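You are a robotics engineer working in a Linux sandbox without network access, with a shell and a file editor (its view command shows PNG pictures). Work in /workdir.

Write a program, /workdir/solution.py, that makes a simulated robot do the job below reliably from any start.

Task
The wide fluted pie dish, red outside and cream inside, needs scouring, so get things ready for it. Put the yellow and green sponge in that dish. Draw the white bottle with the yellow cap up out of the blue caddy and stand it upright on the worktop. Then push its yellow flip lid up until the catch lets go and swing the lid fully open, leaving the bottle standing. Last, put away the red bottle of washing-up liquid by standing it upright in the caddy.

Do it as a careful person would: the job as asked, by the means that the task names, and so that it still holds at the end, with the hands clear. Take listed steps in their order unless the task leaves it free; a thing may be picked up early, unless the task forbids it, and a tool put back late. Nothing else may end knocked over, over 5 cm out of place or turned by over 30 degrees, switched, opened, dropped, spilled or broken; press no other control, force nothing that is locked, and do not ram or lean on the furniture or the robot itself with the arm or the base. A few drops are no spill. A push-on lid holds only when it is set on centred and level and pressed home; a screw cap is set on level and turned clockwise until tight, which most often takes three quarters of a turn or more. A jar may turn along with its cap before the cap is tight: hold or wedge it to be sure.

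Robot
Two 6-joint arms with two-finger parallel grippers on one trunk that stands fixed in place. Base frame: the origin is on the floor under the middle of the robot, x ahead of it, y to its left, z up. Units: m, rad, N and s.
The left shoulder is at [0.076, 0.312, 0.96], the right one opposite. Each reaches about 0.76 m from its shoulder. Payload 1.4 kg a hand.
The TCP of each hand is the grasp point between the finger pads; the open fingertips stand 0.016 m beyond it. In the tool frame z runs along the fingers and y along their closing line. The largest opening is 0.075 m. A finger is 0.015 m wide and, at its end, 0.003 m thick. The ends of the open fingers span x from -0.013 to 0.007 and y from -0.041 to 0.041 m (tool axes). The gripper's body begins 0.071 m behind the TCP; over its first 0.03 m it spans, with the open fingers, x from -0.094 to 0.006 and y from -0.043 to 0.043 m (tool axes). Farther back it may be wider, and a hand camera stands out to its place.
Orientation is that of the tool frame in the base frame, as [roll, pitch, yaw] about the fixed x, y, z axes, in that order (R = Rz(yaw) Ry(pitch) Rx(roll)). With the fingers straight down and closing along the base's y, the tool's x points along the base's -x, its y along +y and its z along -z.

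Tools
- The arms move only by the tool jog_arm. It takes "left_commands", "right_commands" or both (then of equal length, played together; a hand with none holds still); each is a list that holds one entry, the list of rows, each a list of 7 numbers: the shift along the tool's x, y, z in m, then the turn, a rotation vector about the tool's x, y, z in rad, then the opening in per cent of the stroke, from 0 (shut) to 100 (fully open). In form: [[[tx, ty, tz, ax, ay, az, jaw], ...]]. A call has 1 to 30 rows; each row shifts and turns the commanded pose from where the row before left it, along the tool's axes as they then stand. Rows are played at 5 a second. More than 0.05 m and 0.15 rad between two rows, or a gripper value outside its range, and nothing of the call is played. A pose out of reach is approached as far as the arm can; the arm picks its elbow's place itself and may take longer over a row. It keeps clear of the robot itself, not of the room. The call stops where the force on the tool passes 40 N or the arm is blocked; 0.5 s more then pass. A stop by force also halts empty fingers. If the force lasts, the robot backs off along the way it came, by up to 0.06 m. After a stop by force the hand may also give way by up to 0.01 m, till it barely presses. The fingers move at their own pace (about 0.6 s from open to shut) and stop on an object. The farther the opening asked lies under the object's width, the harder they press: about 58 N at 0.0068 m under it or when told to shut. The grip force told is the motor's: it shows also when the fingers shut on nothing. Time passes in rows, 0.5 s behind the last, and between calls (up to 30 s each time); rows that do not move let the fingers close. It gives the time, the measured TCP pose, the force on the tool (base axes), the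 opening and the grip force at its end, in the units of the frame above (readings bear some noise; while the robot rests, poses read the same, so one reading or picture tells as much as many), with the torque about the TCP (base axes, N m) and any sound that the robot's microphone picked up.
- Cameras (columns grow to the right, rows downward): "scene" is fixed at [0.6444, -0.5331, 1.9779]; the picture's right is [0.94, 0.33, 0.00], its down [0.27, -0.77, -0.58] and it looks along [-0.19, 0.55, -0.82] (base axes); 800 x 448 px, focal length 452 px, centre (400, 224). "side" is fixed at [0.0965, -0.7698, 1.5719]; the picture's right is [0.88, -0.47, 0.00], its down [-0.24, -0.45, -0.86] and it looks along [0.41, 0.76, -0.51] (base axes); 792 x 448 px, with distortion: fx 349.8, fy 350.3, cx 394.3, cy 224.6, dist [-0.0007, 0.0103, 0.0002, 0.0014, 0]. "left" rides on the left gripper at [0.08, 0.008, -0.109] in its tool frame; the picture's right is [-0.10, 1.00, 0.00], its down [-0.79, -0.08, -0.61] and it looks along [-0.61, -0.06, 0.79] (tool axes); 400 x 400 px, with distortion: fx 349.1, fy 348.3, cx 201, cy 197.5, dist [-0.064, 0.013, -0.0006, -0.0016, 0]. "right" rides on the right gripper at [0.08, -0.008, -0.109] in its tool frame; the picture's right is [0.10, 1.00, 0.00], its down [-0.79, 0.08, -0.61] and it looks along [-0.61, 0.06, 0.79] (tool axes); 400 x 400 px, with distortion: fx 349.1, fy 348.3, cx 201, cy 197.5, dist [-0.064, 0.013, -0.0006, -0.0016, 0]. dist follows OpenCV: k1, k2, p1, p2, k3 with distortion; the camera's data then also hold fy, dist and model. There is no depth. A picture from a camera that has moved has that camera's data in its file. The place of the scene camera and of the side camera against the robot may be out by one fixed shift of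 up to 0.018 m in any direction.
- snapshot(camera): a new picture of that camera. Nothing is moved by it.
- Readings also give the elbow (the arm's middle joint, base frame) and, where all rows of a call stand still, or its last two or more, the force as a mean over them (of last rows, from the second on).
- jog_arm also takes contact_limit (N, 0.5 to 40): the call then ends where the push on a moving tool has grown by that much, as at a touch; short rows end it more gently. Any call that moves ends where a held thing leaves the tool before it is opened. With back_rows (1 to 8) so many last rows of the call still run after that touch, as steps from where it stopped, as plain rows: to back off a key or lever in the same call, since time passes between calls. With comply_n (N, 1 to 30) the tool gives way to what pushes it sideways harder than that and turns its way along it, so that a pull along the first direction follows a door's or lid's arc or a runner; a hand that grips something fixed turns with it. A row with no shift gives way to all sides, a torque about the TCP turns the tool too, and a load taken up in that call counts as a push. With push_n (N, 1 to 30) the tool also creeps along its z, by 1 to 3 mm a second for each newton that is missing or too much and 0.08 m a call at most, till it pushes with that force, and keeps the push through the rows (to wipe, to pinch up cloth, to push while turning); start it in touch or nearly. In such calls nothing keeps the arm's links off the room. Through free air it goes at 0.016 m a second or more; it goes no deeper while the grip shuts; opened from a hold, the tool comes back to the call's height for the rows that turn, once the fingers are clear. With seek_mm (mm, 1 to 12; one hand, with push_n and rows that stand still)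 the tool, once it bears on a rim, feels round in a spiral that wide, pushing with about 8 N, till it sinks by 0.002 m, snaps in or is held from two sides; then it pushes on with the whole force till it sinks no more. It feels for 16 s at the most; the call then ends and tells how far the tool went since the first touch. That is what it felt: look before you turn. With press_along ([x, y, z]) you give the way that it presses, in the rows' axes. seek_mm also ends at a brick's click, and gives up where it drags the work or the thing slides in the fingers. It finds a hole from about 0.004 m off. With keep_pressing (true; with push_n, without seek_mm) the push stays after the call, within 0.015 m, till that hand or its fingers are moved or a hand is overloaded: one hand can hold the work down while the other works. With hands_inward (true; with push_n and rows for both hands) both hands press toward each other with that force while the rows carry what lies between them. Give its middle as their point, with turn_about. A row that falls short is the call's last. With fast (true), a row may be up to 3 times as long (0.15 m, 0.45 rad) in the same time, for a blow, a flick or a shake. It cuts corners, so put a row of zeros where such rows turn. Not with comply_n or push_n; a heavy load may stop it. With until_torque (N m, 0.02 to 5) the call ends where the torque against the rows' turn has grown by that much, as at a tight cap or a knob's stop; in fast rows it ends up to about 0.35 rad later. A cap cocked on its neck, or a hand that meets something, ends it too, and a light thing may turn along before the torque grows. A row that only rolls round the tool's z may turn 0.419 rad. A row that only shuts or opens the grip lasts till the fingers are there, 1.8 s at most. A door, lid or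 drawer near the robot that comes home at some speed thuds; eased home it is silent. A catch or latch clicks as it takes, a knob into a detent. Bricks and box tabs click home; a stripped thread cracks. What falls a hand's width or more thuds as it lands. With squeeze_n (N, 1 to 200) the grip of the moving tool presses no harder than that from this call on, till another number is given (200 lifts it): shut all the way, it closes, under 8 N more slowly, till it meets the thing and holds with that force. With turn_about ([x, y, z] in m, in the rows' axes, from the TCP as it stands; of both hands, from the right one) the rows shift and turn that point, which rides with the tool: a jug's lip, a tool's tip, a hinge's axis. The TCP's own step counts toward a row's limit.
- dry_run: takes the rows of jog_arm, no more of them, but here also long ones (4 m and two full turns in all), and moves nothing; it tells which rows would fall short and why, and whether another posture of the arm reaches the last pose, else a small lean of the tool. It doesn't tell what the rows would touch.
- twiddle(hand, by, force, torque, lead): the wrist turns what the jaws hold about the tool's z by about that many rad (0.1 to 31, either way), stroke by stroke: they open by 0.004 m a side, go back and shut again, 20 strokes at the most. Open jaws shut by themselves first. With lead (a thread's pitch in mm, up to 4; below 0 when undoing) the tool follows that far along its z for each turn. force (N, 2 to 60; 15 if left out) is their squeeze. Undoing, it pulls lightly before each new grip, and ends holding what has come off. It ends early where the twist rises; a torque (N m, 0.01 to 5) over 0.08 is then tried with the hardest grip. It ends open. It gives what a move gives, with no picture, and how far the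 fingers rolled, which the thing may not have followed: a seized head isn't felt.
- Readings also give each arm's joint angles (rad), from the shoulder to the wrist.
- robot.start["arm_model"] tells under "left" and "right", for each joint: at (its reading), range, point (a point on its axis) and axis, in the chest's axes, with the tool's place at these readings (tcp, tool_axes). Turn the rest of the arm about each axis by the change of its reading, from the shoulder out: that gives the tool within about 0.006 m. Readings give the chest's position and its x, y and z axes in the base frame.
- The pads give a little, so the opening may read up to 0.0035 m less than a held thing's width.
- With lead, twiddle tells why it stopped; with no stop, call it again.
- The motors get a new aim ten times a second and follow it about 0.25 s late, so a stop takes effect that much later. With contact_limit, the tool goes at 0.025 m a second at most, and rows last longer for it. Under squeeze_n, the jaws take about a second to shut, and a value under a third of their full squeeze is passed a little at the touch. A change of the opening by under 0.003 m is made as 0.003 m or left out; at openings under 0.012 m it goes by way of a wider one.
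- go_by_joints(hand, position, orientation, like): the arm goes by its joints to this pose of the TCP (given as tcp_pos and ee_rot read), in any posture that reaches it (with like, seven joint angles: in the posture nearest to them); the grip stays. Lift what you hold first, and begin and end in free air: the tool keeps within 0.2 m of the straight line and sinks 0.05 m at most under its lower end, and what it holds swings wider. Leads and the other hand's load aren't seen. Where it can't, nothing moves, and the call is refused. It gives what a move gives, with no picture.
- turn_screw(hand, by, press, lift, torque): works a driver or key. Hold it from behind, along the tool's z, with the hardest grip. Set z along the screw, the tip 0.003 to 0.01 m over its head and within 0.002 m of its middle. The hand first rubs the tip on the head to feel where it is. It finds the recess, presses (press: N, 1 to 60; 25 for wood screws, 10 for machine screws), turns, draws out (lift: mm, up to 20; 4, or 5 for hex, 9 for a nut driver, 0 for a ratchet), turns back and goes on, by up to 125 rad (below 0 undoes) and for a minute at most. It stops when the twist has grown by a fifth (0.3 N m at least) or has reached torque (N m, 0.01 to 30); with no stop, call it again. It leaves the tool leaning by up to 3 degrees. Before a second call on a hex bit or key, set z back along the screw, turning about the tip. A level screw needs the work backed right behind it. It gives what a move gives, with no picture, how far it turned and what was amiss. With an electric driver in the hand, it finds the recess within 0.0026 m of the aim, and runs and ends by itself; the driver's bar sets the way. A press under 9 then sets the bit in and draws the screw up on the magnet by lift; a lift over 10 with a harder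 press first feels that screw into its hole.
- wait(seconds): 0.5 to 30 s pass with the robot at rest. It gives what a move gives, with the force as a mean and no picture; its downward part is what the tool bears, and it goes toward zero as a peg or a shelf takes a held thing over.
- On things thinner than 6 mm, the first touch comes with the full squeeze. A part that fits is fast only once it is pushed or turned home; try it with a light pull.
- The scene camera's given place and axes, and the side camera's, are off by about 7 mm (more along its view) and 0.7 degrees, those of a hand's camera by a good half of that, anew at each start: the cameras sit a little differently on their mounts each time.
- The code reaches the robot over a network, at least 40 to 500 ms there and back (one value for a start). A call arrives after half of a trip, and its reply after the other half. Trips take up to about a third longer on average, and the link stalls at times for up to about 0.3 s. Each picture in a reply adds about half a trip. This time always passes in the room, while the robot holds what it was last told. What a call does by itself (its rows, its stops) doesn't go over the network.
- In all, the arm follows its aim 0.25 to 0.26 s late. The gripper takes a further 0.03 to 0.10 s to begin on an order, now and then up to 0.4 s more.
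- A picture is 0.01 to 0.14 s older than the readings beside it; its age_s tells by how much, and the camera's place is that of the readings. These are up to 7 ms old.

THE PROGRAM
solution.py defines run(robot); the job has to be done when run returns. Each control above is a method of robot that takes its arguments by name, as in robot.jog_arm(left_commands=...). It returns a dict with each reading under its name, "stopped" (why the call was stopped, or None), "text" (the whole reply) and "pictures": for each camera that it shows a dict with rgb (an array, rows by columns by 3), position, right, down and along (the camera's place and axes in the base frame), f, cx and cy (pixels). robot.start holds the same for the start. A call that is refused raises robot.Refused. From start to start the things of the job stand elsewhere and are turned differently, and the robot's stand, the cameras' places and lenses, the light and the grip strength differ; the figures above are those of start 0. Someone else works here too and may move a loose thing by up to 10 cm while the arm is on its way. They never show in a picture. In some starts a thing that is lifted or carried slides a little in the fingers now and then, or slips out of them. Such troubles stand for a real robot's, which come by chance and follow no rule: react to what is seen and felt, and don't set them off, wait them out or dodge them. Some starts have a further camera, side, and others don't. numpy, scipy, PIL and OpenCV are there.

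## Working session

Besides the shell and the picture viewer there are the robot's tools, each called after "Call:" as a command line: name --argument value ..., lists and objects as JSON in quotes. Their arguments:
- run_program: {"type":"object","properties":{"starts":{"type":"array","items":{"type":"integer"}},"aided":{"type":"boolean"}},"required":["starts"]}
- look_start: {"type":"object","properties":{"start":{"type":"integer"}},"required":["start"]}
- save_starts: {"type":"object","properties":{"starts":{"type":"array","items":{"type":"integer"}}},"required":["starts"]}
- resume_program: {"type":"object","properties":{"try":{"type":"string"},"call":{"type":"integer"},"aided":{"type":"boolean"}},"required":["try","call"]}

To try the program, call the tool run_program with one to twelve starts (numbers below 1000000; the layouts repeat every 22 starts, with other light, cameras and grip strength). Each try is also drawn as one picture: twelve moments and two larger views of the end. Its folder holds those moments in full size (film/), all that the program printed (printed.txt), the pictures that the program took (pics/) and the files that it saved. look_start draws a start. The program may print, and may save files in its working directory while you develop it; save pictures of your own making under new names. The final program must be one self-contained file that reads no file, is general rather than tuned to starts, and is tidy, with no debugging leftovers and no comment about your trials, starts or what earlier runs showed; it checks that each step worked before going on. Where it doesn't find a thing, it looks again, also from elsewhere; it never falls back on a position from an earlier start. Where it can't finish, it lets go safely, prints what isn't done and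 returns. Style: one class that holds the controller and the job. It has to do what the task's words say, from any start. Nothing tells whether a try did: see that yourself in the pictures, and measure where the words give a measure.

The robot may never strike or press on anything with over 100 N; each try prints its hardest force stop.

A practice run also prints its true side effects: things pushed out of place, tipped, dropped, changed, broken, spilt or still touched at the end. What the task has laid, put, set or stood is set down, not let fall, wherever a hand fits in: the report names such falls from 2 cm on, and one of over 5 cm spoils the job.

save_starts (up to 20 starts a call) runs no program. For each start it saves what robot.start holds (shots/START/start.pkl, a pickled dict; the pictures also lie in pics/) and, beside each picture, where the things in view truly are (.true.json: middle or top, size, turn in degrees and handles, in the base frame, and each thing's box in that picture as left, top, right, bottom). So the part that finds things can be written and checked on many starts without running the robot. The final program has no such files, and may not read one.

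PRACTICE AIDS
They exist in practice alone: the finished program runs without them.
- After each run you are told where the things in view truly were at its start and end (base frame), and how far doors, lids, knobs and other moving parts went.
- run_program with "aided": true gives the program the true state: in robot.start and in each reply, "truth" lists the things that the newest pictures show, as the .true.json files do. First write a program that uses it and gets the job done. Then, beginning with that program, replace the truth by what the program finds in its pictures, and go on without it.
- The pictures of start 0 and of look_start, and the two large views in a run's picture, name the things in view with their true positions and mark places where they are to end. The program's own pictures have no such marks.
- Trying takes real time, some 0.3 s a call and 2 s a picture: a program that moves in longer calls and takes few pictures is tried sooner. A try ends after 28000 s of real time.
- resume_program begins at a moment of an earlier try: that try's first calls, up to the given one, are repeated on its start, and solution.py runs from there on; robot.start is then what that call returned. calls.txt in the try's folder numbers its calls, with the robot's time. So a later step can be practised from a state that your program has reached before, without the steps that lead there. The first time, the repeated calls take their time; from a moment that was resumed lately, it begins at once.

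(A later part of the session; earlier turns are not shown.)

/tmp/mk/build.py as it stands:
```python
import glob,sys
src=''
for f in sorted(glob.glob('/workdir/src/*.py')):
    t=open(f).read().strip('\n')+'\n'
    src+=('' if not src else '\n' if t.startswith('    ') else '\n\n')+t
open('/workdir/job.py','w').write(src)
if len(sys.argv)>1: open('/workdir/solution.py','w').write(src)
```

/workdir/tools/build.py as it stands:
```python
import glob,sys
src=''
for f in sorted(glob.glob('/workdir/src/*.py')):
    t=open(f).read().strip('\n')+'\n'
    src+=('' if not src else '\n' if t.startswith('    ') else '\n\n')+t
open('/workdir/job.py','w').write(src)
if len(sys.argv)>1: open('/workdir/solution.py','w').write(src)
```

```bash
cd /workdir && mv src src_standup && cp -r src_v56 src && python3 tools/build.py && cmp job.py solution.py && echo identical && sed -n 1,520p solution.py
```

```text
identical
"""Gets things ready for scouring the pie dish.

The sponge goes into the dish, the white bottle comes out of the caddy and has its flip lid opened, and the red bottle
goes into the caddy. Things are found by fitting their silhouettes to the pictures: roughly with the scene camera,
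then closely with the camera of the hand that is to take them. Units are m, rad and N.
"""
from functools import lru_cache
from types import SimpleNamespace

import cv2
import numpy as np
from scipy.spatial.transform import Rotation

UP = np.array([0.0, 0.0, 1.0])
DEG = np.pi / 180
TOP = 0.923             # height of the worktop
EDGE = 0.36             # x of the worktop's front edge


# ---------------------------------------------------------------- geometry

def unit(vector):
    return vector / np.linalg.norm(vector, axis=-1, keepdims=True)


def turn(vector):
    """Rotation matrix (or a stack of them) of a rotation vector."""
    return Rotation.from_rotvec(vector).as_matrix()


def turn_between(a, b):
    """Rotation vector, in a's own axes, that leads from pose a to pose b."""
    return Rotation.from_matrix(a[:3, :3].T @ b[:3, :3]).as_rotvec()


def level(heading):
    """Horizontal unit vector with this heading."""
    return np.stack([np.cos(heading), np.sin(heading), np.zeros_like(heading)], -1)


def wrap(angle, period=2 * np.pi):
    return (angle + period / 2) % period - period / 2


def mesh(*axes):
    """Every combination of the given values, one to a row."""
    return np.stack(np.meshgrid(*axes, indexing='ij'), -1).reshape(-1, len(axes))


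def frame(position, axes):
    """Pose (or stack of poses) as a 4 x 4 matrix."""
    position = np.asarray(position, float)
    pose = np.zeros(np.broadcast_shapes(position.shape[:-1], axes.shape[:-2]) + (4, 4))
    pose[..., :3, :3], pose[..., :3, 3], pose[..., 3, 3] = axes, position, 1
    return pose


def frame_of(state):
    """Pose of a thing from its state: [x, y, z of its foot, yaw, lean about x, lean about y]."""
    return frame(state[..., :3], turn(state[..., [4, 5, 3]] * [1, 1, 0]) @ turn(state[..., 3:4] * UP))


def state_of(pose):
    """State of a thing that stands upright at this pose."""
    yaw = np.arctan2(pose[..., 1, :1], pose[..., 0, :1])
    return np.concatenate([pose[..., :3, 3], yaw, 0 * yaw, 0 * yaw], -1)


def carried(pose, points):
    """Points given in a pose's frame, in the base frame."""
    return points @ np.swapaxes(pose[..., :3, :3], -1, -2) + pose[..., None, :3, 3]


def placed(state, points):
    return carried(frame_of(state), points)


def shifted(pose, shift):
    return frame(pose[..., :3, 3] + shift, pose[..., :3, :3])


def distance(a, b):
    """How far two states or points lie apart on the worktop."""
    return np.linalg.norm(a[..., :2] - b[..., :2], axis=-1)


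def straight(start, end, count):
    """Evenly spaced poses on the way from one pose to another, without the first."""
    part = np.arange(1, count + 1)[:, None] / count
    return frame(start[:3, 3] + part * (end - start)[:3, 3], start[:3, :3] @ turn(part * turn_between(start, end)))


def best(entries):
    """The entry that begins with the highest score."""
    return max(entries, key=lambda entry: entry[0])


def minimise(cost, bounds, random, rounds=10, size=150):
    """Parameters within the bounds that make the cost least, by differential evolution."""
    low, high = np.array(bounds, float).T
    trials = np.vstack([(low + high) / 2, random.uniform(low, high, (5 * size, len(low)))])
    costs = cost(trials)
    for done in range(rounds):
        keep = np.argsort(costs)[:20]
        base, plus, minus = trials[keep][random.integers(20, size=(3, size))]
        noise = random.normal(size=base.shape) * (high - low) * 0.06 * (1 - done / rounds)
        new = np.clip(base + (0.6 * (plus - minus) + noise) * (random.random(base.shape) < 0.7), low, high)
        trials, costs = np.vstack([trials[keep], new]), np.r_[costs[keep], cost(new)]
    return trials[costs.argmin()], costs.min()


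# ---------------------------------------------------------------- the things

def ring(a, b, z, power=2.0, count=32):
    """Points of a level superellipse with half-axes a and b."""
    angle = np.linspace(0, 2 * np.pi, count, endpoint=False)
    circle = level(angle)
    return np.sign(circle) * abs(circle) ** (2 / power) * [a, b, 0] + z * UP


def rounded(a, b, radius, z):
    """Points of a level rectangle with half-sides a and b and rounded corners."""
    points = ring(radius, radius, z, count=24) @ turn(UP * np.pi / 24)
    return points + np.sign(points) * [a - radius, b - radius, 0]


def piece(colour_name, *rings):
    """A convex piece of one colour."""
    return colour_name, np.vstack(rings)


SPONGE = [piece('green', rounded(0.048, 0.0325, 0.004, 0.024), rounded(0.048, 0.0325, 0.004, 0.032)),
          piece('foam', rounded(0.048, 0.0325, 0.004, 0.0), rounded(0.048, 0.0325, 0.004, 0.024))]
DISH = [piece('pale', ring(0.124, 0.124, 0.045))]
CADDY = [piece('blue', rounded(0.165, 0.115, 0.025, 0.0), rounded(0.18, 0.13, 0.035, 0.115)),
         piece('blue', mesh([-0.065, 0.065], [-0.004, 0.004], [0.115, 0.21]))]
WHITE_BODY = [piece('pale', ring(0.018, 0.018, 0.184), ring(0.0172, 0.0172, 0.191)),
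              piece('pale', ring(0.027, 0.019, 0.17, 2.2), ring(0.018, 0.018, 0.184)),
              piece('pale', ring(0.04, 0.023, 0.135, 2.4), ring(0.039, 0.023, 0.148, 2.4),
                    ring(0.0355, 0.0222, 0.157, 2.3), ring(0.027, 0.019, 0.17, 2.2)),
              piece('pale', ring(0.04, 0.023, 0.0, 2.4), ring(0.04, 0.023, 0.135, 2.4))]
RED_BOTTLE = [piece('red', ring(0.039, 0.025, 0.1, 2.4), ring(0.039, 0.025, 0.128, 2.4),
                    ring(0.0355, 0.0235, 0.14, 2.4), ring(0.0255, 0.019, 0.16, 2.2)),
              piece('red', ring(0.0255, 0.019, 0.16, 2.2), ring(0.016, 0.014, 0.18)),
              piece('red', ring(0.016, 0.014, 0.18), ring(0.012, 0.012, 0.196)),
              piece('pale', ring(0.015, 0.015, 0.196), ring(0.015, 0.015, 0.211)),
              piece('pale', ring(0.009, 0.009, 0.211), ring(0.009, 0.009, 0.223), ring(0.007, 0.007, 0.225)),
              piece('red', ring(0.034, 0.023, 0.07, 2.4), ring(0.039, 0.025, 0.1, 2.4)),
              piece('red', ring(0.036, 0.022, 0.0, 2.4), ring(0.039, 0.025, 0.006, 2.4),
                    ring(0.039, 0.025, 0.04, 2.4), ring(0.034, 0.023, 0.07, 2.4))]

HINGE = np.array([0.0, 0.02, 0.207])        # the white bottle's y leads from the lid's tab to its hinge
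LID_ANGLES = np.arange(0, 151, 10) * DEG


def on_lid(angle, points):
    """Where points of the shut flip lid come to lie when it is open by this angle."""
    return (points - HINGE) @ turn([-angle, 0, 0]).T + HINGE


def lid_arc(angle):
    """Point under the lid at which a fingertip swings it at this angle, and the pitch of the fingers there."""
    radius = np.interp(angle, [10 * DEG, 60 * DEG], [0.033, 0.027])
    return on_lid(angle, HINGE + [0, -radius, 0.003]), np.interp(angle, [10 * DEG, 120 * DEG], [10 * DEG, 25 * DEG])


def white_bottle(angle):
    """The white bottle with its lid open by this angle."""
    lid = np.vstack([ring(0.0195, 0.0195, 0.205), ring(0.0195, 0.0195, 0.2135), ring(0.018, 0.018, 0.2148)])
    return [piece('yellow', ring(0.0195, 0.0195, 0.191), ring(0.0195, 0.0195, 0.205)),
            piece('yellow', on_lid(angle, lid))] + WHITE_BODY


# shape, band: its silhouette, and the width of the strip along it that is searched
# yaws, tilts: the turns about the vertical and about its own x at which it is sought, in degrees
# blocks: what it takes up, as [half length, half width, corner radius, height, wall or 0 if solid, y of the middle]
# height, spot, width, squeeze: where it is gripped, with which spot of the tool, how wide it is there and how hard
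# grips: bounds of the hand's pitch and roll on it, and of how far off its middle it may be taken
# weight, middle, hull: its weight, the height at which that acts, and points on its outside
THINGS = {
    'white bottle': SimpleNamespace(
        shape=white_bottle(0), band=0.005, yaws=[0], tilts=[0],
        blocks=[[0.04, 0.023, 0.018, 0.16, 0, 0], [0.028, 0.022, 0.021, 0.215, 0, 0]],
        height=0.203, spot=(-0.007, 0, -0.002), width=0.039, squeeze=200, grips=[(-5 * DEG, 15 * DEG), (0, 0), (0, 0)],
        weight=6.5, middle=0.095, hull=np.vstack([ring(0.04, 0.023, z, 2.4, 8) for z in (0, 0.07, 0.14)])),
    'red bottle': SimpleNamespace(
        shape=RED_BOTTLE, band=0.005, yaws=range(-90, 90, 30), tilts=[0],
        blocks=[[0.039, 0.025, 0.02, 0.15, 0, 0], [0.025, 0.019, 0.018, 0.175, 0, 0],
                [0.015, 0.015, 0.015, 0.226, 0, 0]],
        height=0.203, spot=(-0.007, 0, -0.002), width=0.03, squeeze=200, grips=[(-8 * DEG, 15 * DEG), (0, 0), (0, 0)],
        weight=5.0, middle=0.085, hull=np.vstack([ring(0.039, 0.025, z, 2.4, 8) for z in (0, 0.065, 0.13)])),
    'caddy': SimpleNamespace(
        shape=CADDY, band=0.012, yaws=[0, -15, 15], tilts=[0], height=0.1,
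        blocks=[[0.176, 0.126, 0.03, 0.118, 0.01, 0], [0.17, 0.005, 0.002, 0.14, 0, 0],
                [0.125, 0.005, 0.002, 0.18, 0, 0], [0.085, 0.005, 0.002, 0.212, 0, 0]]),
    'dish': SimpleNamespace(
        shape=DISH, band=0.008, yaws=[0], tilts=[0], height=0.045, blocks=[[0.118, 0.118, 0.118, 0.046, 0.018, 0]]),
    'sponge': SimpleNamespace(
        shape=SPONGE, band=0.007, yaws=range(-80, 100, 20), tilts=[0, 90, -90, 180],
        blocks=[[0.048, 0.033, 0.004, 0.032, 0, 0]], height=0.022, spot=(0, 0, 0), width=0.042, squeeze=10,
        grips=[(35 * DEG, 110 * DEG), (-18 * DEG, 18 * DEG), (-0.025, 0.025)],
        weight=0.0, middle=0.016, hull=mesh([-0.048, 0, 0.048], [-0.032, 0.032], [0, 0.032]))}
BOTTLES = 'white bottle', 'red bottle'


def around(block, margin):
    """Points whose hull holds a block with this much to spare."""
    length, width, corner, height, wall, middle = block
    sizes = np.add([length, width, corner], margin + wall / 2)
    return np.vstack([rounded(*sizes, -margin), rounded(*sizes, height + margin)]) + [0, middle, 0]


@lru_cache(None)
def posture(name, tilt=0, lid=0.0):
    """A thing with its lid, if it has one, open by this angle; or the sponge as it rests at this tilt."""
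    thing = SimpleNamespace(**vars(THINGS[name]), name=name)
    if name == 'white bottle' and lid:
        thing.shape, thing.blocks = white_bottle(lid), thing.blocks + [[0.02, 0.02, 0.02, 0.24, 0, 0.034]]
    if tilt:
        axes = turn([tilt * DEG, 0, 0])
        corners = thing.hull @ axes.T
        pose = frame([0, -corners[:, 1].mean(), -corners[:, 2].min()], axes)
        thing.shape = [(colour_name, carried(pose, points)) for colour_name, points in thing.shape]
        thing.hull = carried(pose, thing.hull)
        length, width, height = thing.hull.max(0)
        thing.blocks, thing.yaws = [[length, width, 0.004, height, 0, 0]], range(-90, 90, 10)
        if abs(tilt) == 90:
            thing.height, thing.width = height / 2, 0.026
    return thing


# Where things are set down: the floor's height, how high a thing has to be lifted to get in or out, and the bounds of
# its place (x and y in the site's frame), of how far it may lean, and of how far short of that place it may hover.
SITES = {
    'worktop': SimpleNamespace(floor=0.0, lift=0.045, bounds=[(EDGE + 0.08, 0.6), (-0.5, 0.3), (0, 0), (0, 0)]),
    'dish': SimpleNamespace(floor=0.008, lift=0.07, bounds=[(-0.035, 0.035)] * 2 + [(0, 30 * DEG), (0, 0.07)]),
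    'caddy': SimpleNamespace(floor=0.004, lift=0.15, bounds=[(-0.11, 0.11), (-0.066, -0.06), (0, 10 * DEG), (0, 0)])}
HEADINGS = (-120 * DEG, 120 * DEG)

# Bounds of the left hand's height and pitch on the white bottle, and of the right hand's slant to the lid.
LID_CHOICES = [(0.11, 0.13), (0, 14 * DEG), (0, 22 * DEG)]


# ---------------------------------------------------------------- pictures

def make_view(picture):
    """A picture with its camera. axes holds the camera's right, down and along as rows; error is how far off it may
    show a known thing; glint is the width in pixels up to which a gap in a colour is taken for a highlight."""
    rgb = cv2.GaussianBlur(np.asarray(picture['rgb'], np.float32), (0, 0), 0.7)
    pixels = rgb[::4, ::4].reshape(-1, 3) + 1
    grey = pixels[(pixels.min(1) > 0.65 * pixels.max(1)) & (pixels.max(1) < 245)]
    rgb /= np.median(np.vstack([grey / grey.mean(1, keepdims=True), np.ones((100, 3))]), 0)
    return SimpleNamespace(
        rgb=rgb, clear=np.ones(rgb.shape[:2], np.float32), colours={}, error=0.003, glint=1,
        position=np.array(picture['position'], float),
        axes=Rotation.from_matrix([picture['right'], picture['down'], picture['along']]).as_matrix(),
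        focal=np.array([picture['f'], picture.get('fy', picture['f'])]),
        centre=np.array([picture['cx'], picture['cy']]), dist=np.array(picture.get('dist', np.zeros(5)), float))


def project(view, points):
    local = (points - view.position) @ view.axes.T
    xy = np.clip(local[..., :2] / np.maximum(local[..., 2:], 0.005), -2.5, 2.5)
    x, y = xy[..., 0], xy[..., 1]
    r2 = x * x + y * y
    k1, k2, p1, p2, k3 = view.dist
    gain = 1 + r2 * (k1 + r2 * (k2 + r2 * k3))
    bent = np.stack([x * gain + 2 * p1 * x * y + p2 * (r2 + 2 * x * x),
                     y * gain + 2 * p2 * x * y + p1 * (r2 + 2 * y * y)], -1)
    return bent * view.focal + view.centre


def paint(view, image, points, value):
    """Fill the part of an image that a convex body covers."""
    cv2.fillConvexPoly(image, cv2.convexHull(np.round(project(view, points)).astype(np.int32)), value)


def hide(view, points):
    """Mark the part of the picture behind a convex body as telling nothing."""
    paint(view, view.clear, points, 0)


def sample(image, pixels):
    """Image values at fractional pixels; zero outside the picture."""
    flat = pixels.reshape(-1, 2).astype(np.float32)
    count = len(flat)
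    flat = np.pad(flat, ((0, 1024 - count % 1024), (0, 0)))
    values = cv2.remap(image, flat.reshape(-1, 1024, 2), None, cv2.INTER_LINEAR, borderValue=0)
    return values.ravel()[:count].reshape(pixels.shape[:-1])


def colour(view, name):
    """How strongly each pixel shows the colour, and whether it counts as that colour."""
    if name not in view.colours:
        r, g, b = np.moveaxis(view.rgb, 2, 0)
        if name == 'foam':
            strength = np.minimum(r, g)
            member = (colour(view, 'yellow')[1] > 0) | (strength > 185)
        elif name == 'blue':
            strength = b - r
            member = (strength > 0.33 * b + 6) & (b - g > 0.17 * b + 2)
        elif name == 'red':
            strength = r - np.maximum(g, b)
            member = strength > 0.45 * r + 8
        elif name == 'yellow':
            strength = np.minimum(r, g) - b
            member = (strength > 0.26 * r + 8) & (g > 0.66 * r)
        elif name == 'green':
            strength = np.minimum(g - (r + b) / 2, g - r)
            member = (g - (r + b) / 2 > 0.05 * g + 3) & (g - r > 0.03 * g + 1) & (r < 185)
        elif name == 'pale':
            strength = view.rgb.min(2)
            member = (strength > 100) & (strength > 0.6 * view.rgb.max(2))
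        else:
            strength = -60 * np.log(g + 10)
            member = g < 0.8 * cv2.dilate(g, np.ones((15, 15), np.uint8))
        images = strength, member.astype(np.float32)
        if name in ('yellow', 'red', 'blue'):
            kernel = cv2.getStructuringElement(cv2.MORPH_ELLIPSE, (view.glint, view.glint))
            images = [cv2.morphologyEx(image, cv2.MORPH_CLOSE, kernel) for image in images]
        view.colours[name] = images
    return view.colours[name]


def outline(view, shape, state, count=90):
    """Points on a shape's silhouette (in its own frame), their outward normals in the picture and their colours."""
    pose = frame_of(state)
    pixels = [project(view, carried(pose, points)) for _, points in shape]
    hulls = [cv2.convexHull(p.astype(np.float32), returnPoints=False)[:, 0] for p in pixels]
    sides = [np.roll(p[hull], -1, 0) - p[hull] for p, hull in zip(pixels, hulls)]
    lengths = [np.linalg.norm(side, axis=1) + 1e-9 for side in sides]
    normals = [np.c_[side[:, 1], -side[:, 0]] / length[:, None] for side, length in zip(sides, lengths)]
    spacing = np.clip(np.linalg.norm([length.sum() for length in lengths]) / count, 1.5, 400 / count)
    depths = [np.linalg.norm(carried(pose, points).mean(0) - view.position) for _, points in shape]
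    found = []
    for i, (name, points) in enumerate(shape):
        ends = np.cumsum(lengths[i])
        along = np.arange(0, ends[-1], spacing)
        side = np.searchsorted(ends, along, 'right')
        part = (1 - (ends[side] - along) / lengths[i][side])[:, None]
        spots = points[hulls[i][side]] * (1 - part) + points[np.roll(hulls[i], -1)[side]] * part
        border = project(view, carried(pose, spots))
        keep = np.ones(len(spots), bool)
        for j, (other, _) in enumerate(shape):
            if j != i and not (name in ('green', 'red') and other != name and depths[i] < depths[j]):
                beyond = border + (1 + view.glint / 2 if other == name else 1.5) * normals[i][side]
                gap = ((beyond[:, None] - pixels[j][hulls[j]]) * normals[j]).sum(2).max(1)
                keep &= gap > (0 if other == name or j > i else -3)
        found.append((spots[keep], normals[i][side][keep], np.full(keep.sum(), name, object)))
    return [np.concatenate(column) for column in zip(*found)]


def shares(names, weights, pale):
    """How much each point of an outline counts: each colour alike, but pale less, as walls and shade mimic it."""
    weights = weights * [(pale if name == 'pale' else 1) / max(weights[names == name].sum(), 10) for name in names]
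    return weights / max(weights.sum(), 1e-9)


def search(view, shape, states, shifts, band):
    """Among the states, each moved by each shift, the one that best has the shape's colours just inside its
    silhouette and not just outside; what lies well below its origin counts little. Gives the score and that state."""
    depth = np.linalg.norm(placed(states[len(states) // 2], shape[0][1]).mean(0) - view.position)
    blur = np.clip(0.5 * band * view.focal[0] / depth, 0.5, 10)
    images = {name: cv2.GaussianBlur(colour(view, name)[1] * view.clear, (0, 0), blur) for name, _ in shape}
    found = [(0.0, states[0])]
    for state in states:
        spots, normals, names = outline(view, shape, state, 44)
        points, outward = placed(state, spots), band * normals @ view.axes[:2]
        weights = shares(names, np.exp(-(np.minimum(spots[:, 2], 0) / 0.03) ** 2), 0.25)
        score = np.zeros(len(shifts))
        for name in set(names):
            mine = names == name
            inside = sample(images[name], project(view, (points - outward)[mine] + shifts[:, None]))
            outside = sample(images[name], project(view, (points + outward)[mine] + shifts[:, None]))
            score += (inside - outside) @ weights[mine]
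        found.append((score.max(), state + np.r_[shifts[score.argmax()], 0, 0, 0]))
    return best(found)


def edges(view, name, pixels, normals, reach):
    """How far along each normal the colour ends; NaN where it does not within reach."""
    strength, member = colour(view, name)
    steps = np.arange(-reach - 3, reach + 3.1, 0.5)
    line = pixels[:, None] + steps[:, None] * normals[:, None]
    values, within, clear = sample(strength, line), sample(member, line), sample(view.clear, line)
    fall = np.maximum(values[:, 4:-8] - values[:, 8:-4], 0)
    wanted = (within[:, :-12] + within[:, 2:-10] > 0.8) & (within[:, 12:] < 0.6)
    if name == 'pale':
        values = np.array([sample(channel, line) for channel in cv2.split(view.rgb)])
        fall = np.linalg.norm(values[..., 4:-8] - values[..., 8:-4], axis=0)
        wanted = (fall > 8) & (fall >= np.roll(fall, 1, 1)) & (fall >= np.roll(fall, -1, 1))
    steps = steps[6:-6]
    merit = fall * wanted * (clear[:, 12:] > 0.9) * np.exp(-0.5 * (steps / reach) ** 2)
    weight = fall ** 2 * (abs(steps - steps[merit.argmax(1)][:, None]) < 1.6) + 1e-9
    return np.where(merit.max(1) > 2, (weight * steps).sum(1) / weight.sum(1), np.nan)


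def fit(view, shape, state, prior, spread, reaches=(10, 7, 5, 3, 3, 3)):
    """Pull the shape's silhouette onto its colours' edges. Gives the state, and which share of its first colour's
    edges was found."""
    spread, support = np.maximum(spread, 1e-6), 0.0
    for reach in reaches:
        spots, normals, names = outline(view, shape, state)
        pixels, *moved = project(view, placed(state + 1e-5 * np.eye(7, 6, -1), spots))
        misses = np.full(len(spots), np.nan)
        for name in set(names):
            mine = names == name
            misses[mine] = edges(view, name, pixels[mine], normals[mine], reach)
        seen = sample(view.clear, pixels) > 0.9
        good = seen & np.isfinite(misses)
        rows, misses = ((np.array(moved) - pixels) * normals).sum(2).T[good] / 1e-5, misses[good]
        main = names == shape[0][0]
        support = (abs(misses[main[good]]) < 2).sum() / max((seen & main).sum(), min(0.4 * main.sum(), 20), 1)
        share, change = 0.25 * good.sum() * shares(names, 1.0 * good, 0.8)[good], np.zeros(6)
        for scale in (0.7 * reach, 0.45 * reach, 0.3 * reach):
            weight = share / (1 + ((misses - rows @ change) / scale) ** 2) ** 2
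            change = np.linalg.solve(rows.T @ (rows * weight[:, None]) + np.diag(spread ** -2),
                                     rows.T @ (weight * misses) + (prior - state) / spread ** 2)
        state = state + change
    return state, support


def contrast(view, shape, state):
    """How well the picture's edges, of whatever colour, run along the shape's silhouette."""
    spots, normals, _ = outline(view, shape, state)
    pixels = project(view, placed(state, spots))
    steps = [sample(plane, pixels + 2 * normals) - sample(plane, pixels - 2 * normals) for plane in cv2.split(view.rgb)]
    seen = sample(view.clear, pixels)
    return np.sqrt(np.linalg.norm(steps, axis=0)) @ seen / max(seen.sum(), 1)


def places(thing, guess, reach, heights):
    """States and shifts that together cover the worktop within reach of a guess."""
    cells = int(np.ceil(reach / 0.13))
    middles, steps = np.linspace(-reach, reach, 2 * cells + 1)[1::2], np.arange(-reach, reach, 0.007 * cells) / cells
    states = guess + mesh(middles, middles, [0], np.radians(thing.yaws), [0], [0])
    on_worktop = abs(states[:, 0] - EDGE - 0.27) < 0.27 + reach / cells
    return states[on_worktop] if on_worktop.any() else states, mesh(steps, steps, heights)


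def find(view, thing, guess, reach):
    """State of a thing that the scene camera shows within reach of a guess, or None."""
    score, state = search(view, thing.shape, *places(thing, guess, reach, [0]), thing.band)
    spread = [0.02, 0.02, 0, 0.3 if len(thing.yaws) > 1 else 0, 0, 0]
    state, support = fit(view, thing.shape, state, state, spread, (10, 10, 8) if thing.name == 'caddy' else (4, 3, 3))
    if support < 0.35 or score * support < 0.09:
        return None
    plain = in_sight(view, thing.shape, state) > 0.5 and coverage(view, thing.shape, state) > 0
    return state if plain or distance(state, guess) < 0.03 else None


def find_by_hand(view, thing, guess, reach):
    """The same for a hand's camera, whose place and aim are less sure, and which tells little of far things."""
    lift = np.r_[thing.height * UP, 0, 0, 0]
    states, shifts = places(thing, guess + lift, reach, np.linspace(-view.error, view.error, 5))
    _, state = search(view, raised(thing.shape, thing.height), states, shifts, 0.007)
    state, quality = locate(view, [thing.shape], thing.height, state - lift, [0], 0.05)
    plain = distance(state, view.position) < 0.6 and in_sight(view, thing.shape, state) > 0.35
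    return np.r_[state[:4], 0, 0] if plain and quality > 0.3 else None


def area(view, state, points):
    """Mask of the pixels that a convex piece of a shape covers."""
    mask = np.zeros(view.clear.shape, np.uint8)
    paint(view, mask, placed(state, points), 1)
    return mask


def coverage(view, shape, state):
    """How many pixels of a shape show its colours, less those that show no thing's colour at all."""
    bare = 1 - np.max([colour(view, name)[1] for name in ('red', 'blue', 'yellow', 'green', 'pale')], 0)
    votes = np.zeros_like(bare)
    for name, points in sorted(shape, key=lambda one: -np.linalg.norm(placed(state, one[1]).mean(0) - view.position)):
        votes = np.where(area(view, state, points), colour(view, name)[1] - bare, votes)
    return (votes * view.clear).sum()


def is_gone(view, shape, state):
    """Whether the picture mostly lacks the colour of a shape's first piece where that should show."""
    name, points = shape[0]
    return ((colour(view, name)[1] - 0.4) * area(view, state, points) * view.clear).sum() < 0


def in_sight(view, shape, state):
    """The share of a shape's silhouette that nothing is known to hide."""
    seen = sample(view.clear, project(view, placed(state, outline(view, shape, state)[0])))
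    return seen.sum() / max(len(seen), 1)


def has_moved(view, thing, before, now):
    """Whether the picture speaks for a new state rather than the old one, even if that is partly hidden."""
    if distance(before, now) < 2.2 * thing.band:
        return False
    old, new = (search(view, thing.shape, state[None], np.zeros((1, 3)), thing.band)[0] for state in (before, now))
    return (new > old + 0.4 * (1 - in_sight(view, thing.shape, before)) ** 2
            and contrast(view, thing.shape, now) > contrast(view, thing.shape, before))


def raised(shape, height):
    """The shape with its origin moved up to this height."""
    return [(name, points - height * UP) for name, points in shape]


def locate(view, shapes, height, guess, yaws, reach):
    """State of a thing that a hand's camera sees close by, within reach of a guess and in any of these shapes, and
    how well it fits. The hand's readings are some degrees off, so the thing seems to lean; the state is that of an
    upright thing with the same point at the given height, followed by that lean."""
    shapes = [raised(shape, height) for shape in shapes]
    guess = guess + np.r_[height * UP, 0, 0, 0]
    ray = unit(guess[:3] - view.position)
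    view.glint = 1 + 2 * round(0.005 * view.focal[0] / np.linalg.norm(guess[:3] - view.position))
    across = unit(np.cross(ray, view.axes[0]))
    steps = np.arange(-reach, reach + 1e-6, 0.004)
    layers = [mesh(steps, steps, [depth]) @ np.array([across, np.cross(ray, across), ray])
              for depth in np.linspace(-0.8, 0.8, 5) * reach]
    states = guess + np.outer(np.radians(yaws), np.eye(6)[3])
    _, state, shape = best((*search(view, shape, states, np.vstack(layers), 0.005), shape) for shape in shapes)
    prior, spread = np.r_[guess[:3], state[3:]], [reach / 2] * 3 + [0.3 if len(yaws) > 1 else 0.1, 0.06, 0.06]
    starts = [search(view, shape, prior[None], layer, 0.005) for layer in layers]
    fits = [(score, fit(view, shape, start, prior, spread)[0]) for score, start in starts]
```

```bash
cd /workdir && sed -n 521,1020p solution.py
```

```text
    _, state, score = best((score * contrast(view, shape, state), state, score) for score, state in fits)
    leans = np.outer(np.arange(-9, 9.1, 0.5) * DEG, np.r_[0, 0, 0, 0, unit(ray[:2])])
    state = max(np.r_[state[:4], 0, 0] + leans, key=lambda state: contrast(view, shape, state))
    state, support = fit(view, shape, state, prior, spread, (4, 3, 3))
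    return np.r_[state[:3] - height * UP, guess[3] + wrap(state[3] - guess[3], np.pi), state[4:]], score * support


def lid_angle(view, state):
    """How far the flip lid is open on the white bottle, for the state that locate has given."""
    height, steps = THINGS['white bottle'].height, np.arange(-0.006, 0.0061, 0.002)
    states, shifts = state[None] + np.r_[height * UP, 0, 0, 0], mesh(steps, steps, steps)
    scores = [search(view, raised(white_bottle(angle)[:2], height), states, shifts, 0.002)[0] for angle in LID_ANGLES]
    return LID_ANGLES[np.argmax(scores)]


# ---------------------------------------------------------------- the arms

BASE = {'left': np.array([0.06, 0.3, 0.96]), 'right': np.array([0.06, -0.3, 0.96])}
OTHER = {'left': 'right', 'right': 'left'}
SHOULDER, UPPER, FORE, WRIST = 0.02, 0.264, np.hypot(0.245, 0.06), 0.074
CRANK = np.arctan2(0.06, 0.245)
WRIST_TO_TCP = np.array([0.044, 0.0, 0.166])
LOWEST = np.array([-2.0, -1.536, CRANK + 0.1, -1.536, -1.536, -2.06])
HIGHEST = np.array([2.0, 2.06, 3.05, 1.536, 1.536, 2.06])
STIFFNESS = np.array([80.0, 80.0, 80.0, 10.0, 10.0, 10.0])        # N m / rad
FRICTION = np.array([0.008, 0.014, 0.012, 0.007, 0.008, 0.006])   # rad that a moving joint trails its aim
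STROKE = 0.075
DRIFT = np.array([0.025, 0.025, 0.035])                           # how far the readings' error varies with the posture
HEAVY = 3.9             # a load that bends the wrist so far that jog_arm, unlike go_by_joints, stops as if blocked

# Corners of one open finger's tip, of that whole finger and of the palm, in the tool frame.
FINGERTIP = np.array([[0.0058, 0.0463, -0.014], [0.0055, 0.0428, 0.002], [0.005, 0.0402, 0.016],
                      [0.0042, 0.0378, 0.016], [-0.0065, 0.0376, 0.016], [-0.02, 0.0376, 0.001]])
FINGER = np.vstack([FINGERTIP, [[0.007, 0.066, -0.056], [0.007, 0.0376, -0.056], [-0.065, 0.0376, -0.04],
                                [-0.065, 0.06, -0.056]]])
PALM = mesh([-0.1, 0.007], [-0.07, 0.07], [-0.064, -0.07])
NAIL = (-0.0015, 0.0, 0.016)        # the end of the shut fingers
MIRROR = np.array([1, -1, 1])


def pointing(heading, pitch, roll=0.0):
    """Tool axes with the fingers along a heading and pitched down; at zero roll they close level, camera below."""
    heading, pitch, roll = np.broadcast_arrays(heading, pitch, roll)
    angles = np.stack([heading, pitch + np.pi / 2, roll], -1)
    return Rotation.from_euler('ZYZ', angles.reshape(-1, 3)).as_matrix().reshape(heading.shape + (3, 3))


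def reaching(point, axes, spot):
    """The pose with these axes that puts a spot of the tool on a point."""
    return frame(point - axes @ np.asarray(spot, float), axes)


def backed(pose, way):
    """The pose drawn back along the fingers."""
    return shifted(pose, -way * pose[..., :3, 2])


def facing(hand, out=0.22, height=0.22, pitch=30 * DEG, heading=0.0):
    """A pose in front of the worktop, facing it; by default the one in which the hand is parked."""
    return frame(BASE[hand] + out * level(heading) + height * UP, pointing(heading, pitch))


def forward(hand, joints):
    """The tool's pose, and a point on each joint's axis with its direction."""
    swing, lift, elbow, bend, side, roll = np.moveaxis(joints[..., None], -2, 0)
    out = level(swing[..., 0])
    across = np.cross(UP, out)
    shoulder = BASE[hand] + SHOULDER * out
    middle = shoulder + UPPER * (np.sin(lift) * out + np.cos(lift) * UP)
    slope = lift + elbow - CRANK
    cuff = middle + FORE * (np.sin(slope) * out + np.cos(slope) * UP)
    ahead = np.sin(lift + elbow + bend) * out + np.cos(lift + elbow + bend) * UP
    wrist = cuff + WRIST * ahead
    under = np.cross(across, ahead)
    z = np.cos(side) * ahead + np.sin(side) * across
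    x = np.cos(roll) * under + np.sin(roll) * np.cross(z, under)
    axes = np.stack([x, np.cross(z, x), z], -1)
    return (frame(wrist + axes @ WRIST_TO_TCP, axes),
            np.stack([BASE[hand] + 0 * out, shoulder, middle, cuff, wrist, wrist], -2),
            np.stack([UP + 0 * out, across, across, across, -under, z], -2))


def inverse(hand, pose):
    """Joint angles for a pose. Out of reach, the elbow comes out beyond its range, the more the farther."""
    x, z = pose[..., :3, 0], pose[..., :3, 2]
    wrist = pose[..., :3, 3] - pose[..., :3, :3] @ WRIST_TO_TCP - BASE[hand]
    swing = np.arctan2(wrist[..., 1], wrist[..., 0])
    out = level(swing)
    side = np.arcsin(np.clip((z * np.cross(UP, out)).sum(-1), -1, 1))
    pitch = np.arctan2(-z[..., 2], (z * out).sum(-1))
    under = -np.sin(pitch)[..., None] * out - np.cos(pitch)[..., None] * UP
    roll = np.arctan2((x * np.cross(z, under)).sum(-1), (x * under).sum(-1))
    far = (wrist * out).sum(-1) - SHOULDER - WRIST * np.cos(pitch)
    high = wrist[..., 2] + WRIST * np.sin(pitch)
    span = np.hypot(far, high)
    lift = np.arctan2(far, high) - np.arccos(np.clip((span ** 2 + UPPER ** 2 - FORE ** 2) / (2 * span * UPPER), -1, 1))
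    elbow = CRANK + np.arccos(np.clip((span ** 2 - UPPER ** 2 - FORE ** 2) / (2 * UPPER * FORE), -1, 1))
    bend = pitch + np.pi / 2 - lift - elbow
    return np.stack([swing, lift, elbow - 5 * np.maximum(span - UPPER - FORE, 0), bend, side, roll], -1)


def slack(joints):
    """How far the joints are from the nearest end of their ranges."""
    return np.minimum(joints - LOWEST, HIGHEST - joints).min(-1)


def spare_reach(joints):
    """How much farther the wrist would get with the elbow straight."""
    return (UPPER + FORE) * (1 - np.cos((joints[..., 2] - CRANK) / 2))


def yielding(hand, joints, force, spot=(0.0, 0.0, 0.0)):
    """How far each soft joint gives under a force that acts at a spot of the tool."""
    pose, points, axes = forward(hand, joints)
    lever = carried(pose, np.array([spot], float)) - points
    return (axes * np.cross(lever, np.asarray(force, float)[..., None, :])).sum(-1) / STIFFNESS


def rows_through(poses):
    """Rows for jog_arm that lead from each pose to the next: one each, or more where one would be too long."""
    for start, end in zip(poses, poses[1:]):
        way = max(np.linalg.norm((end - start)[:3, 3]) / 0.049, np.linalg.norm(turn_between(start, end)) / 0.148)
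        for pose in straight(start, end, int(way) + 1):
            yield [*(pose - start)[:3, 3] @ start[:3, :3], *turn_between(start, pose)]
            start = pose


def corners_of(postures):
    """The few postures of a path between which the joints can move evenly, and not too far at a time."""
    first = 0
    for last in range(1, len(postures)):
        chord, ways = postures[last] - postures[first], np.array(postures[first:last]) - postures[first]
        aside = ways - np.outer(ways @ chord, chord) / (chord @ chord + 1e-9)
        if abs(aside).max() > 0.015 or abs(chord).max() > 0.4:
            first = last - 1
            yield postures[first]
    yield postures[-1]


# ---------------------------------------------------------------- room to move

# Balls [x, y, z, radius] in the tool frame; a finger's are given for shut jaws.
FINGER_BALLS = np.array([[-0.001, 0.001, 0.010, 0.006], [-0.007, 0.002, -0.004, 0.011], [-0.005, 0.005, -0.024, 0.012],
                         [-0.03, 0.005, -0.024, 0.012], [-0.008, 0.013, -0.045, 0.015], [-0.05, 0.013, -0.045, 0.015]])
HAND_BALLS = np.vstack([mesh([-0.012, -0.05, -0.085], [-0.027, 0, 0.027], [-0.078], [0.02]),
                        mesh([-0.044], [0], [-0.11, -0.14, -0.17], [0.036]),
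                        mesh([0, 0.025, 0.05], [0], [-0.123], [0.012]), [[0.081, 0, -0.118, 0.022]]])
FINGERS = 2 * len(FINGER_BALLS)

# The worktop and the robot's trunk, each as a state with a block like those of the things.
FURNITURE = [(np.array([EDGE + 1, 0, 0, 0]), [1, 2, 0.001, 0, 0, 0]), (np.zeros(4), [0.05, 0.05, 0.05, 1, 0, 0])]

# The berth that a travelling arm should give the things, the other arm, and its own limits.
BERTHS = np.array([0.04, 0.025, 0.012])


def arm_balls(hand, joints, opening):
    """Centres and radii of balls that cover the fingers, then the hand and the forearm."""
    pose, points, _ = forward(hand, joints)
    finger = FINGER_BALLS + [0, opening / 2, 0, 0]
    balls = np.vstack([finger, finger * [*MIRROR, 1], HAND_BALLS])
    part = np.linspace(0, 1, 6)[:, None]
    forearm = points[..., 2:3, :] * (1 - part) + points[..., 3:4, :] * part
    return np.concatenate([carried(pose, balls[:, :3]), forearm], -2), np.r_[balls[:, 3], np.full(len(part), 0.045)]


def room(centres, radii, blocks):
    """Least distance from the balls to the blocks; below zero inside one."""
    xs, ys, zs = np.ascontiguousarray(np.moveaxis(centres - TOP * UP, -1, 0), np.float32)
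    least = np.ones(xs.shape, np.float32)
    for state, (length, width, corner, height, wall, middle) in blocks:
        x, y, yaw = (state[..., i, None].astype(np.float32) for i in (0, 1, 3))
        u = abs((xs - x) * np.cos(yaw) + (ys - y) * np.sin(yaw)) - (length - corner)
        v = abs((ys - y) * np.cos(yaw) - (xs - x) * np.sin(yaw) - middle) - (width - corner)
        beside = corner_distance(u, v) - corner
        least = np.minimum(least, corner_distance(abs(beside) - wall / 2 if wall else beside, zs - height))
    return (least - radii).min(-1)


def solid(blocks):
    return [(state, [*block[:4], 0, block[5]]) for state, block in blocks]


def corner_distance(u, v):
    """Signed distance from the quadrant in which u and v are both negative."""
    return np.sqrt(np.maximum(u, 0) ** 2 + np.maximum(v, 0) ** 2) + np.minimum(np.maximum(u, v), 0)


def apart(first, second):
    """Least distance between two sets of balls."""
    a, a_radii, b, b_radii = (array.astype(np.float32) for array in (*first, *second))
    squares = (a * a).sum(-1)[..., :, None] + (b * b).sum(-1)[..., None, :] - 2 * a @ np.swapaxes(b, -1, -2)
    return (np.sqrt(np.maximum(squares, 0)) - a_radii[:, None] - b_radii).min((-1, -2))


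def crowding(margin):
    """Cost of a margin: 1 for none, falling off quickly with room to spare."""
    return np.exp(-np.maximum(margin, 0) / 0.012) + np.maximum(-margin, 0) / 0.003


# ---------------------------------------------------------------- grips; all of these take stacks of choices as well

def nearest(heading, line):
    """Of the two ways along a line, the heading that is nearer to the given one."""
    return heading - wrap(heading - line, np.pi)


def grip_on(thing, state, choice):
    """The tool's pose on a thing, for a choice of [heading, pitch, roll, way off its middle]."""
    heading, pitch, roll, off = choice.T
    if thing.name == 'sponge':
        heading = nearest(heading, state[..., 3])
    point = state[..., :3] + (thing.height + 0.02 * abs(roll))[..., None] * UP - off[..., None] * level(heading)
    return reaching(point, turn(roll[..., None] * level(heading)) @ pointing(heading, pitch), thing.spot)


def held_as(thing, state, choice):
    """The tool's pose in the frame of the thing it holds; the pads take out the roll as they shut."""
    return np.linalg.inv(frame_of(state)) @ grip_on(thing, state, choice * [1, 1, 0, 1])


def landing(name, site, origin, grip, choice):
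    """A held thing's poses over a site and on it, for a choice of [x, y, lean, way short, the hand's heading]."""
    x, y, lean, short, heading = choice.T
    yaw = origin[..., 3]
    foot = origin[..., :3] + x[..., None] * level(yaw) + y[..., None] * level(yaw + np.pi / 2) + SITES[site].floor * UP
    upright = turn((heading - np.arctan2(-grip[..., 0, 1], grip[..., 1, 1]))[..., None] * UP)
    tipped = turn(lean[..., None] * level(heading - np.pi / 2)) @ upright
    leaning = frame(foot + 0.045 * np.sin(lean)[..., None] * UP, tipped)
    hover = shifted(leaning, SITES[site].lift * UP - short[..., None] * level(heading))
    return hover, leaning if name == 'sponge' else frame(foot, upright)


def holding(state, choice):
    """The left hand's pose on the white bottle's body, for a choice within LID_CHOICES."""
    height, pitch, _ = choice.T
    return frame_of(state) @ reaching(height[..., None] * UP, pointing(0.0, pitch), (0, 0, 0.008))


def lid_dislike(choice):
    """A steep left hand, or a right one with little slant, lets the left hand hide the cap from the right camera."""
    _, pitch, slant = choice.T
    return (pitch / (15 * DEG)) ** 2 + (slant / (14 * DEG) - 1) ** 2


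def touching(state, choice, point, pitch=0.0):
    """The right hand's pose, flat on its side, with the end of its shut fingers at a point of the white bottle."""
    return frame_of(state) @ reaching(np.array(point), pointing(np.pi / 2 + choice.T[2], pitch, np.pi / 2), NAIL)


# ---------------------------------------------------------------- the controller and the job

class Job:
    """Things are kept where the scene camera sees them; each arm has an offset from there to its own readings."""

    def __init__(self, robot):
        self.robot = robot
        self.reading = dict(robot.start)
        self.random = np.random.default_rng(0)
        self.things = {}                # each thing's state
        self.tilts = dict.fromkeys(THINGS, 0)
        self.shown = {}                 # where the scene camera last showed each thing
        self.unsure = set(THINGS)       # things that have to be seen again before their place is relied on
        self.vain_searches = 0
        self.lid = 0.0                  # the flip lid's angle when it was last seen
        self.lid_pushes = self.lid_swings = 0
        self.border = None              # y beyond which other things may stand on the worktop
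        self.usual_offset = None
        self.legs = ()                  # the way that the held thing is to go
        self.arms = {}
        for hand in BASE:
            pose = self.pose(hand)
            self.arms[hand] = SimpleNamespace(
                aim=pose, goal=inverse(hand, pose), sense=np.zeros(6), jaw=100.0, force=np.zeros(3), spot=np.zeros(3),
                offset=np.zeros(3), lean=np.zeros(3), mount=np.zeros(6), holds=None, grip=None)
            self.forget(hand)

    # ---- readings

    def pose(self, hand):
        axes = Rotation.from_euler('xyz', self.reading[hand + '_ee_rot']).as_matrix()
        return frame(self.reading[hand + '_tcp_pos'], axes)

    def joints(self, hand):
        return inverse(hand, self.pose(hand))

    def gap(self, hand):
        return self.reading[hand + '_finger_gap']

    def grips(self, hand):
        """Whether the hand still has what it has picked up."""
        return self.arms[hand].holds is not None and self.gap(hand) > 0.012

    def target(self, hand):
        """The pose that the tool was last sent to."""
        return forward(hand, self.arms[hand].goal)[0]

    def miss(self, hand):
        return (self.pose(hand) - self.target(hand))[:3, 3]

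    # ---- moving

    def jog(self, hand, rows, **options):
        rows = [[*map(float, row), self.arms[hand].jaw] for row in rows]
        self.reading.update(self.robot.jog_arm(**{hand + '_commands': [rows]}, **options))
        self.check_stop(hand)

    def go(self, hand, pose):
        """Command a pose outright."""
        self.reading.update(self.robot.go_by_joints(
            hand=hand, position=pose[:3, 3].tolist(), like=self.reading[hand + '_joint angles'],
            orientation=Rotation.from_matrix(pose[:3, :3]).as_euler('xyz').tolist()))
        self.arms[hand].aim = pose

    def relax(self, hand):
        """Go on from the pose that the tool has, whatever it was told before."""
        self.arms[hand].goal, self.arms[hand].force = self.joints(hand), np.zeros(3)
        self.go(hand, self.pose(hand))

    def check_stop(self, hand):
        reason = 'a row fell short' if 'out of reach' in self.reading['text'] else self.reading['stopped']
        if reason:
            self.relax(hand)
            raise RuntimeError(f'the {hand} arm stopped: {reason}')

    def play(self, hand, goals, force=None):
        """Lead the joints through the goals, aiming off for friction and for the force on the tool.

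        Without a force the move is through free air, and where it ends teaches the arm's model."""
        arm, free = self.arms[hand], force is None
        force = -arm.model[12] * UP if free else force
        goals = np.atleast_2d(goals)
        if slack(goals).min() < -0.02:
            raise RuntimeError(f'a pose is out of reach of the {hand} arm')
        forces = np.linspace(force if free else arm.force, force, len(goals) + 1)[1:]
        aims, before = [], self.joints(hand)
        for goal, give in zip(goals, yielding(hand, goals, forces, arm.spot)):
            moves = abs(goal - before) > 0.002
            arm.sense, before = np.where(moves, np.sign(goal - before), arm.sense), np.where(moves, goal, before)
            aims.append(np.clip(goal - give + arm.sense * arm.model[:6] + arm.model[6:12], LOWEST, HIGHEST))
        arm.goal, arm.force = goals[-1], force
        if arm.holds and force[2] < -HEAVY:
            for aim in corners_of(aims):
                self.go(hand, forward(hand, aim)[0])
                self.check_stop(hand)
        else:
            poses = [arm.aim, *forward(hand, np.array(aims))[0]]
            rows, arm.aim = [*rows_through(poses), np.zeros(6)], poses[-1]
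            for first in range(0, len(rows), 30):
                self.jog(hand, rows[first:first + 30])
        if arm.holds and not self.grips(hand):
            raise RuntimeError(f'the {arm.holds} has left the {hand} hand')
        if free:
            self.learn(hand)

    def forget(self, hand):
        """Start the arm's model afresh: each joint's friction and steady offset, and the weight in the hand."""
        arm = self.arms[hand]
        arm.model, arm.doubt = np.r_[FRICTION, np.zeros(7)], np.diag(np.r_[0.6 * FRICTION, 0.3 * FRICTION, 0] ** 2)

    def learn(self, hand):
        """Kalman step on the arm's model, from how far the resting joints stand off their aims."""
        arm, joints = self.arms[hand], self.joints(hand)
        rows = np.c_[np.diag(arm.sense), np.eye(6), -yielding(hand, joints, -UP, arm.spot)]
        arm.doubt += np.diag(np.r_[0.08 * FRICTION, 0.15 * FRICTION, 0] ** 2)
        gain = arm.doubt @ rows.T @ np.linalg.inv(rows @ arm.doubt @ rows.T + np.diag((0.3 * FRICTION) ** 2))
        arm.model += gain @ np.clip(inverse(hand, arm.aim) - joints - rows @ arm.model, -0.05, 0.05)
        arm.doubt -= gain @ rows @ arm.doubt

    def bear(self, hand, weight):
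        """Tell the arm's model what the hand is expected to bear from now on."""
        arm = self.arms[hand]
        arm.doubt[12, :] = arm.doubt[:, 12] = 0
        arm.model[12], arm.doubt[12, 12] = weight, (0.15 * weight) ** 2

    def line(self, hand, pose, step=0.025, force=None):
        """Move the tool straight to a pose, slowing down at the end."""
        start = self.target(hand)
        way = np.linalg.norm((pose - start)[:3, 3]) + 0.2 * np.linalg.norm(turn_between(start, pose))
        poses = straight(start, pose, 4 * (int(way / step) + 1))
        self.play(hand, inverse(hand, poses[[*range(2, len(poses), 4), -1]]), force)

    def swing(self, hand, *postures, step=0.11):
        """Move the joints evenly through these postures."""
        corners = np.array([self.arms[hand].goal, *postures])
        ways = np.r_[0, np.cumsum(abs(np.diff(corners, axis=0)).max(1) + 1e-6)]
        stops = np.linspace(0, ways[-1], int(ways[-1] / step) + 2)[1:]
        self.play(hand, np.transpose([np.interp(stops, ways, angles) for angles in corners.T]))

    def settle(self, hand, within):
        """In free air, aim again until the tool reads where it should be."""
        for _ in range(2):
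            if np.linalg.norm(self.miss(hand)) > within:
                self.play(hand, self.arms[hand].goal)
        if np.linalg.norm(self.miss(hand)) > 4 * within:
            raise RuntimeError(f'something is in the way of the {hand} arm')

    def jaws(self, hand, opening, squeeze=200):
        self.arms[hand].jaw = 100 * opening / STROKE
        self.jog(hand, np.zeros((3, 6)), squeeze_n=squeeze)

    def travel(self, hand, pose):
        """Move to a pose by a way that keeps clear of the things and of the other arm, and keeps a bottle upright."""
        arm, other = self.arms[hand], OTHER[hand]
        start, end = arm.goal, inverse(hand, pose)
        blocks, opening = self.blocks(hand, self.things, arm.holds), self.gap(hand)
        centres, radii = arm_balls(other, self.joints(other), self.gap(other))
        other_arm = centres + arm.offset - self.arms[other].offset, radii

        def corners(detours):
            return np.linspace(start, end, 4) + np.pad(detours.reshape(-1, 2, 6), ((0, 0), (1, 1), (0, 0)))

        def margins(detours, count):
            """Along each stretch, the room to the things, to the other arm and to the limits of arm and load."""
            joints = np.linspace(corners(detours)[:, :-1], corners(detours)[:, 1:], count + 1)[1:]
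            things, limits = self.clearances(hand, joints, opening, blocks, arm.model[12])
            if arm.holds:
                load = forward(hand, joints)[0] @ np.linalg.inv(arm.grip)
                things = np.minimum(things, self.load_margin(hand, self.thing(arm.holds), load, blocks + FURNITURE))
                if arm.holds != 'sponge':
                    limits = np.minimum(limits, 0.2 * (25 * DEG - np.arccos(np.clip(load[..., 2, 2], -1, 1))))
            return np.stack([things, apart(arm_balls(hand, joints, opening), other_arm), limits], -1)

        def cost(detours):
            lengths = np.linalg.norm(np.diff(corners(detours), axis=1), axis=2)
            return (lengths * (crowding(margins(detours, 9) - BERTHS).sum(-1).mean(0) + 0.2)).sum(1)

        detours = np.zeros((1, 12))
        for enough, spread in ((0.025, 0.3), (0.0, 0.6), (-0.02, 1.0)):
            if (margins(detours, 20) - BERTHS).min() < enough:
                found, least = minimise(cost, [(-spread, spread)] * 12, self.random, rounds=24, size=50)
                detours = found[None] if least < cost(detours)[0] else detours
        margin = margins(detours, 20).min(-1)
        if margin.min() < min(0, margin[0, 0, 0] - 0.003, margin[-1, 0, -1] - 0.003):
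            raise RuntimeError(f'there is no clear way for the {hand} arm')
        self.swing(hand, *corners(detours)[0, 1:], step=0.07 if arm.holds else 0.11)

    def park(self, hand):
        if abs(self.arms[hand].goal - inverse(hand, facing(hand))).max() > 0.01:
            self.travel(hand, facing(hand))

    # ---- looking

    def picture(self, camera):
        return self.robot.snapshot(camera=camera)['pictures'][camera]

    def calibrate(self, hand, picture):
        """Find how the hand's camera sits on its mount from where it shows the open fingertips; tell if it does."""
        pose, view = self.pose(hand), make_view(picture)
        view.position, view.axes = (view.position - pose[:3, 3]) @ pose[:3, :3], view.axes @ pose[:3, :3]
        tips, steps = [piece('dark', FINGERTIP), piece('dark', FINGERTIP * MIRROR)], np.arange(-0.009, 0.0091, 0.0015)
        _, state = search(view, tips, np.zeros((1, 6)), mesh(steps, steps, steps) @ view.axes, 0.0015)
        state, support = fit(view, tips, state, np.zeros(6), [0.006] * 3 + [0.008] * 3)
        if support > 0.5:
            self.arms[hand].mount = state
        return support > 0.5

    def hand_view(self, hand):
        view, pose = make_view(self.picture(hand)), self.pose(hand)
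        mend = pose @ np.linalg.inv(pose @ frame_of(self.arms[hand].mount))
        view.position, view.axes = carried(mend, view.position[None])[0], view.axes @ mend[:3, :3].T
        for other in BASE:
            finger, shift = FINGER + [0, (self.gap(other) - STROKE) / 2, 0], self.shift(hand) - self.shift(other)
            for part in (finger, finger * MIRROR, PALM):
                points = carried(self.pose(other), part) + shift[:3]
                if other == hand or ((points - view.position) @ view.axes[2]).min() > 0.01:
                    hide(view, points)
        view.clear = cv2.erode(view.clear, np.ones((5, 5), np.uint8))
        return view

    def shift(self, hand):
        """What to add to a state to have it in terms of one arm's readings."""
        return np.r_[self.arms[hand].offset, 0, 0, 0]

    def known(self, hand, name):
        return self.things[name] + self.shift(hand)

    def held_state(self, hand):
        """State of the held thing, going by the arm's readings."""
        pose = self.pose(hand) @ np.linalg.inv(self.arms[hand].grip)
        return np.r_[state_of(pose)[:4], np.cross(UP, pose[:3, 2])[:2]] - self.shift(hand)

    def put(self, name, state):
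        """Take a thing as resting on whatever is under this state."""
        self.things[name] = np.r_[state[:4], 0, 0]
        self.things[name][2] = TOP + SITES[self.site_of(name)].floor

    def site_of(self, name):
        """What a thing stands on."""
        x, y, _ = abs(carried(np.linalg.inv(frame_of(self.things['caddy'])), self.things[name][None, :3])[0])
        if x < 0.18 and y < 0.13:
            return 'caddy'
        return 'dish' if distance(self.things[name], self.things['dish']) < 0.12 else 'worktop'

    def thing(self, name):
        return posture(name, self.tilts[name], self.lid)

    def screened(self, view, name, wholly=False):
        """The view without the bottles that may hide a thing; wholly, without all that may be taken for a bottle."""
        view = SimpleNamespace(**{**vars(view), 'clear': view.clear.copy()})
```

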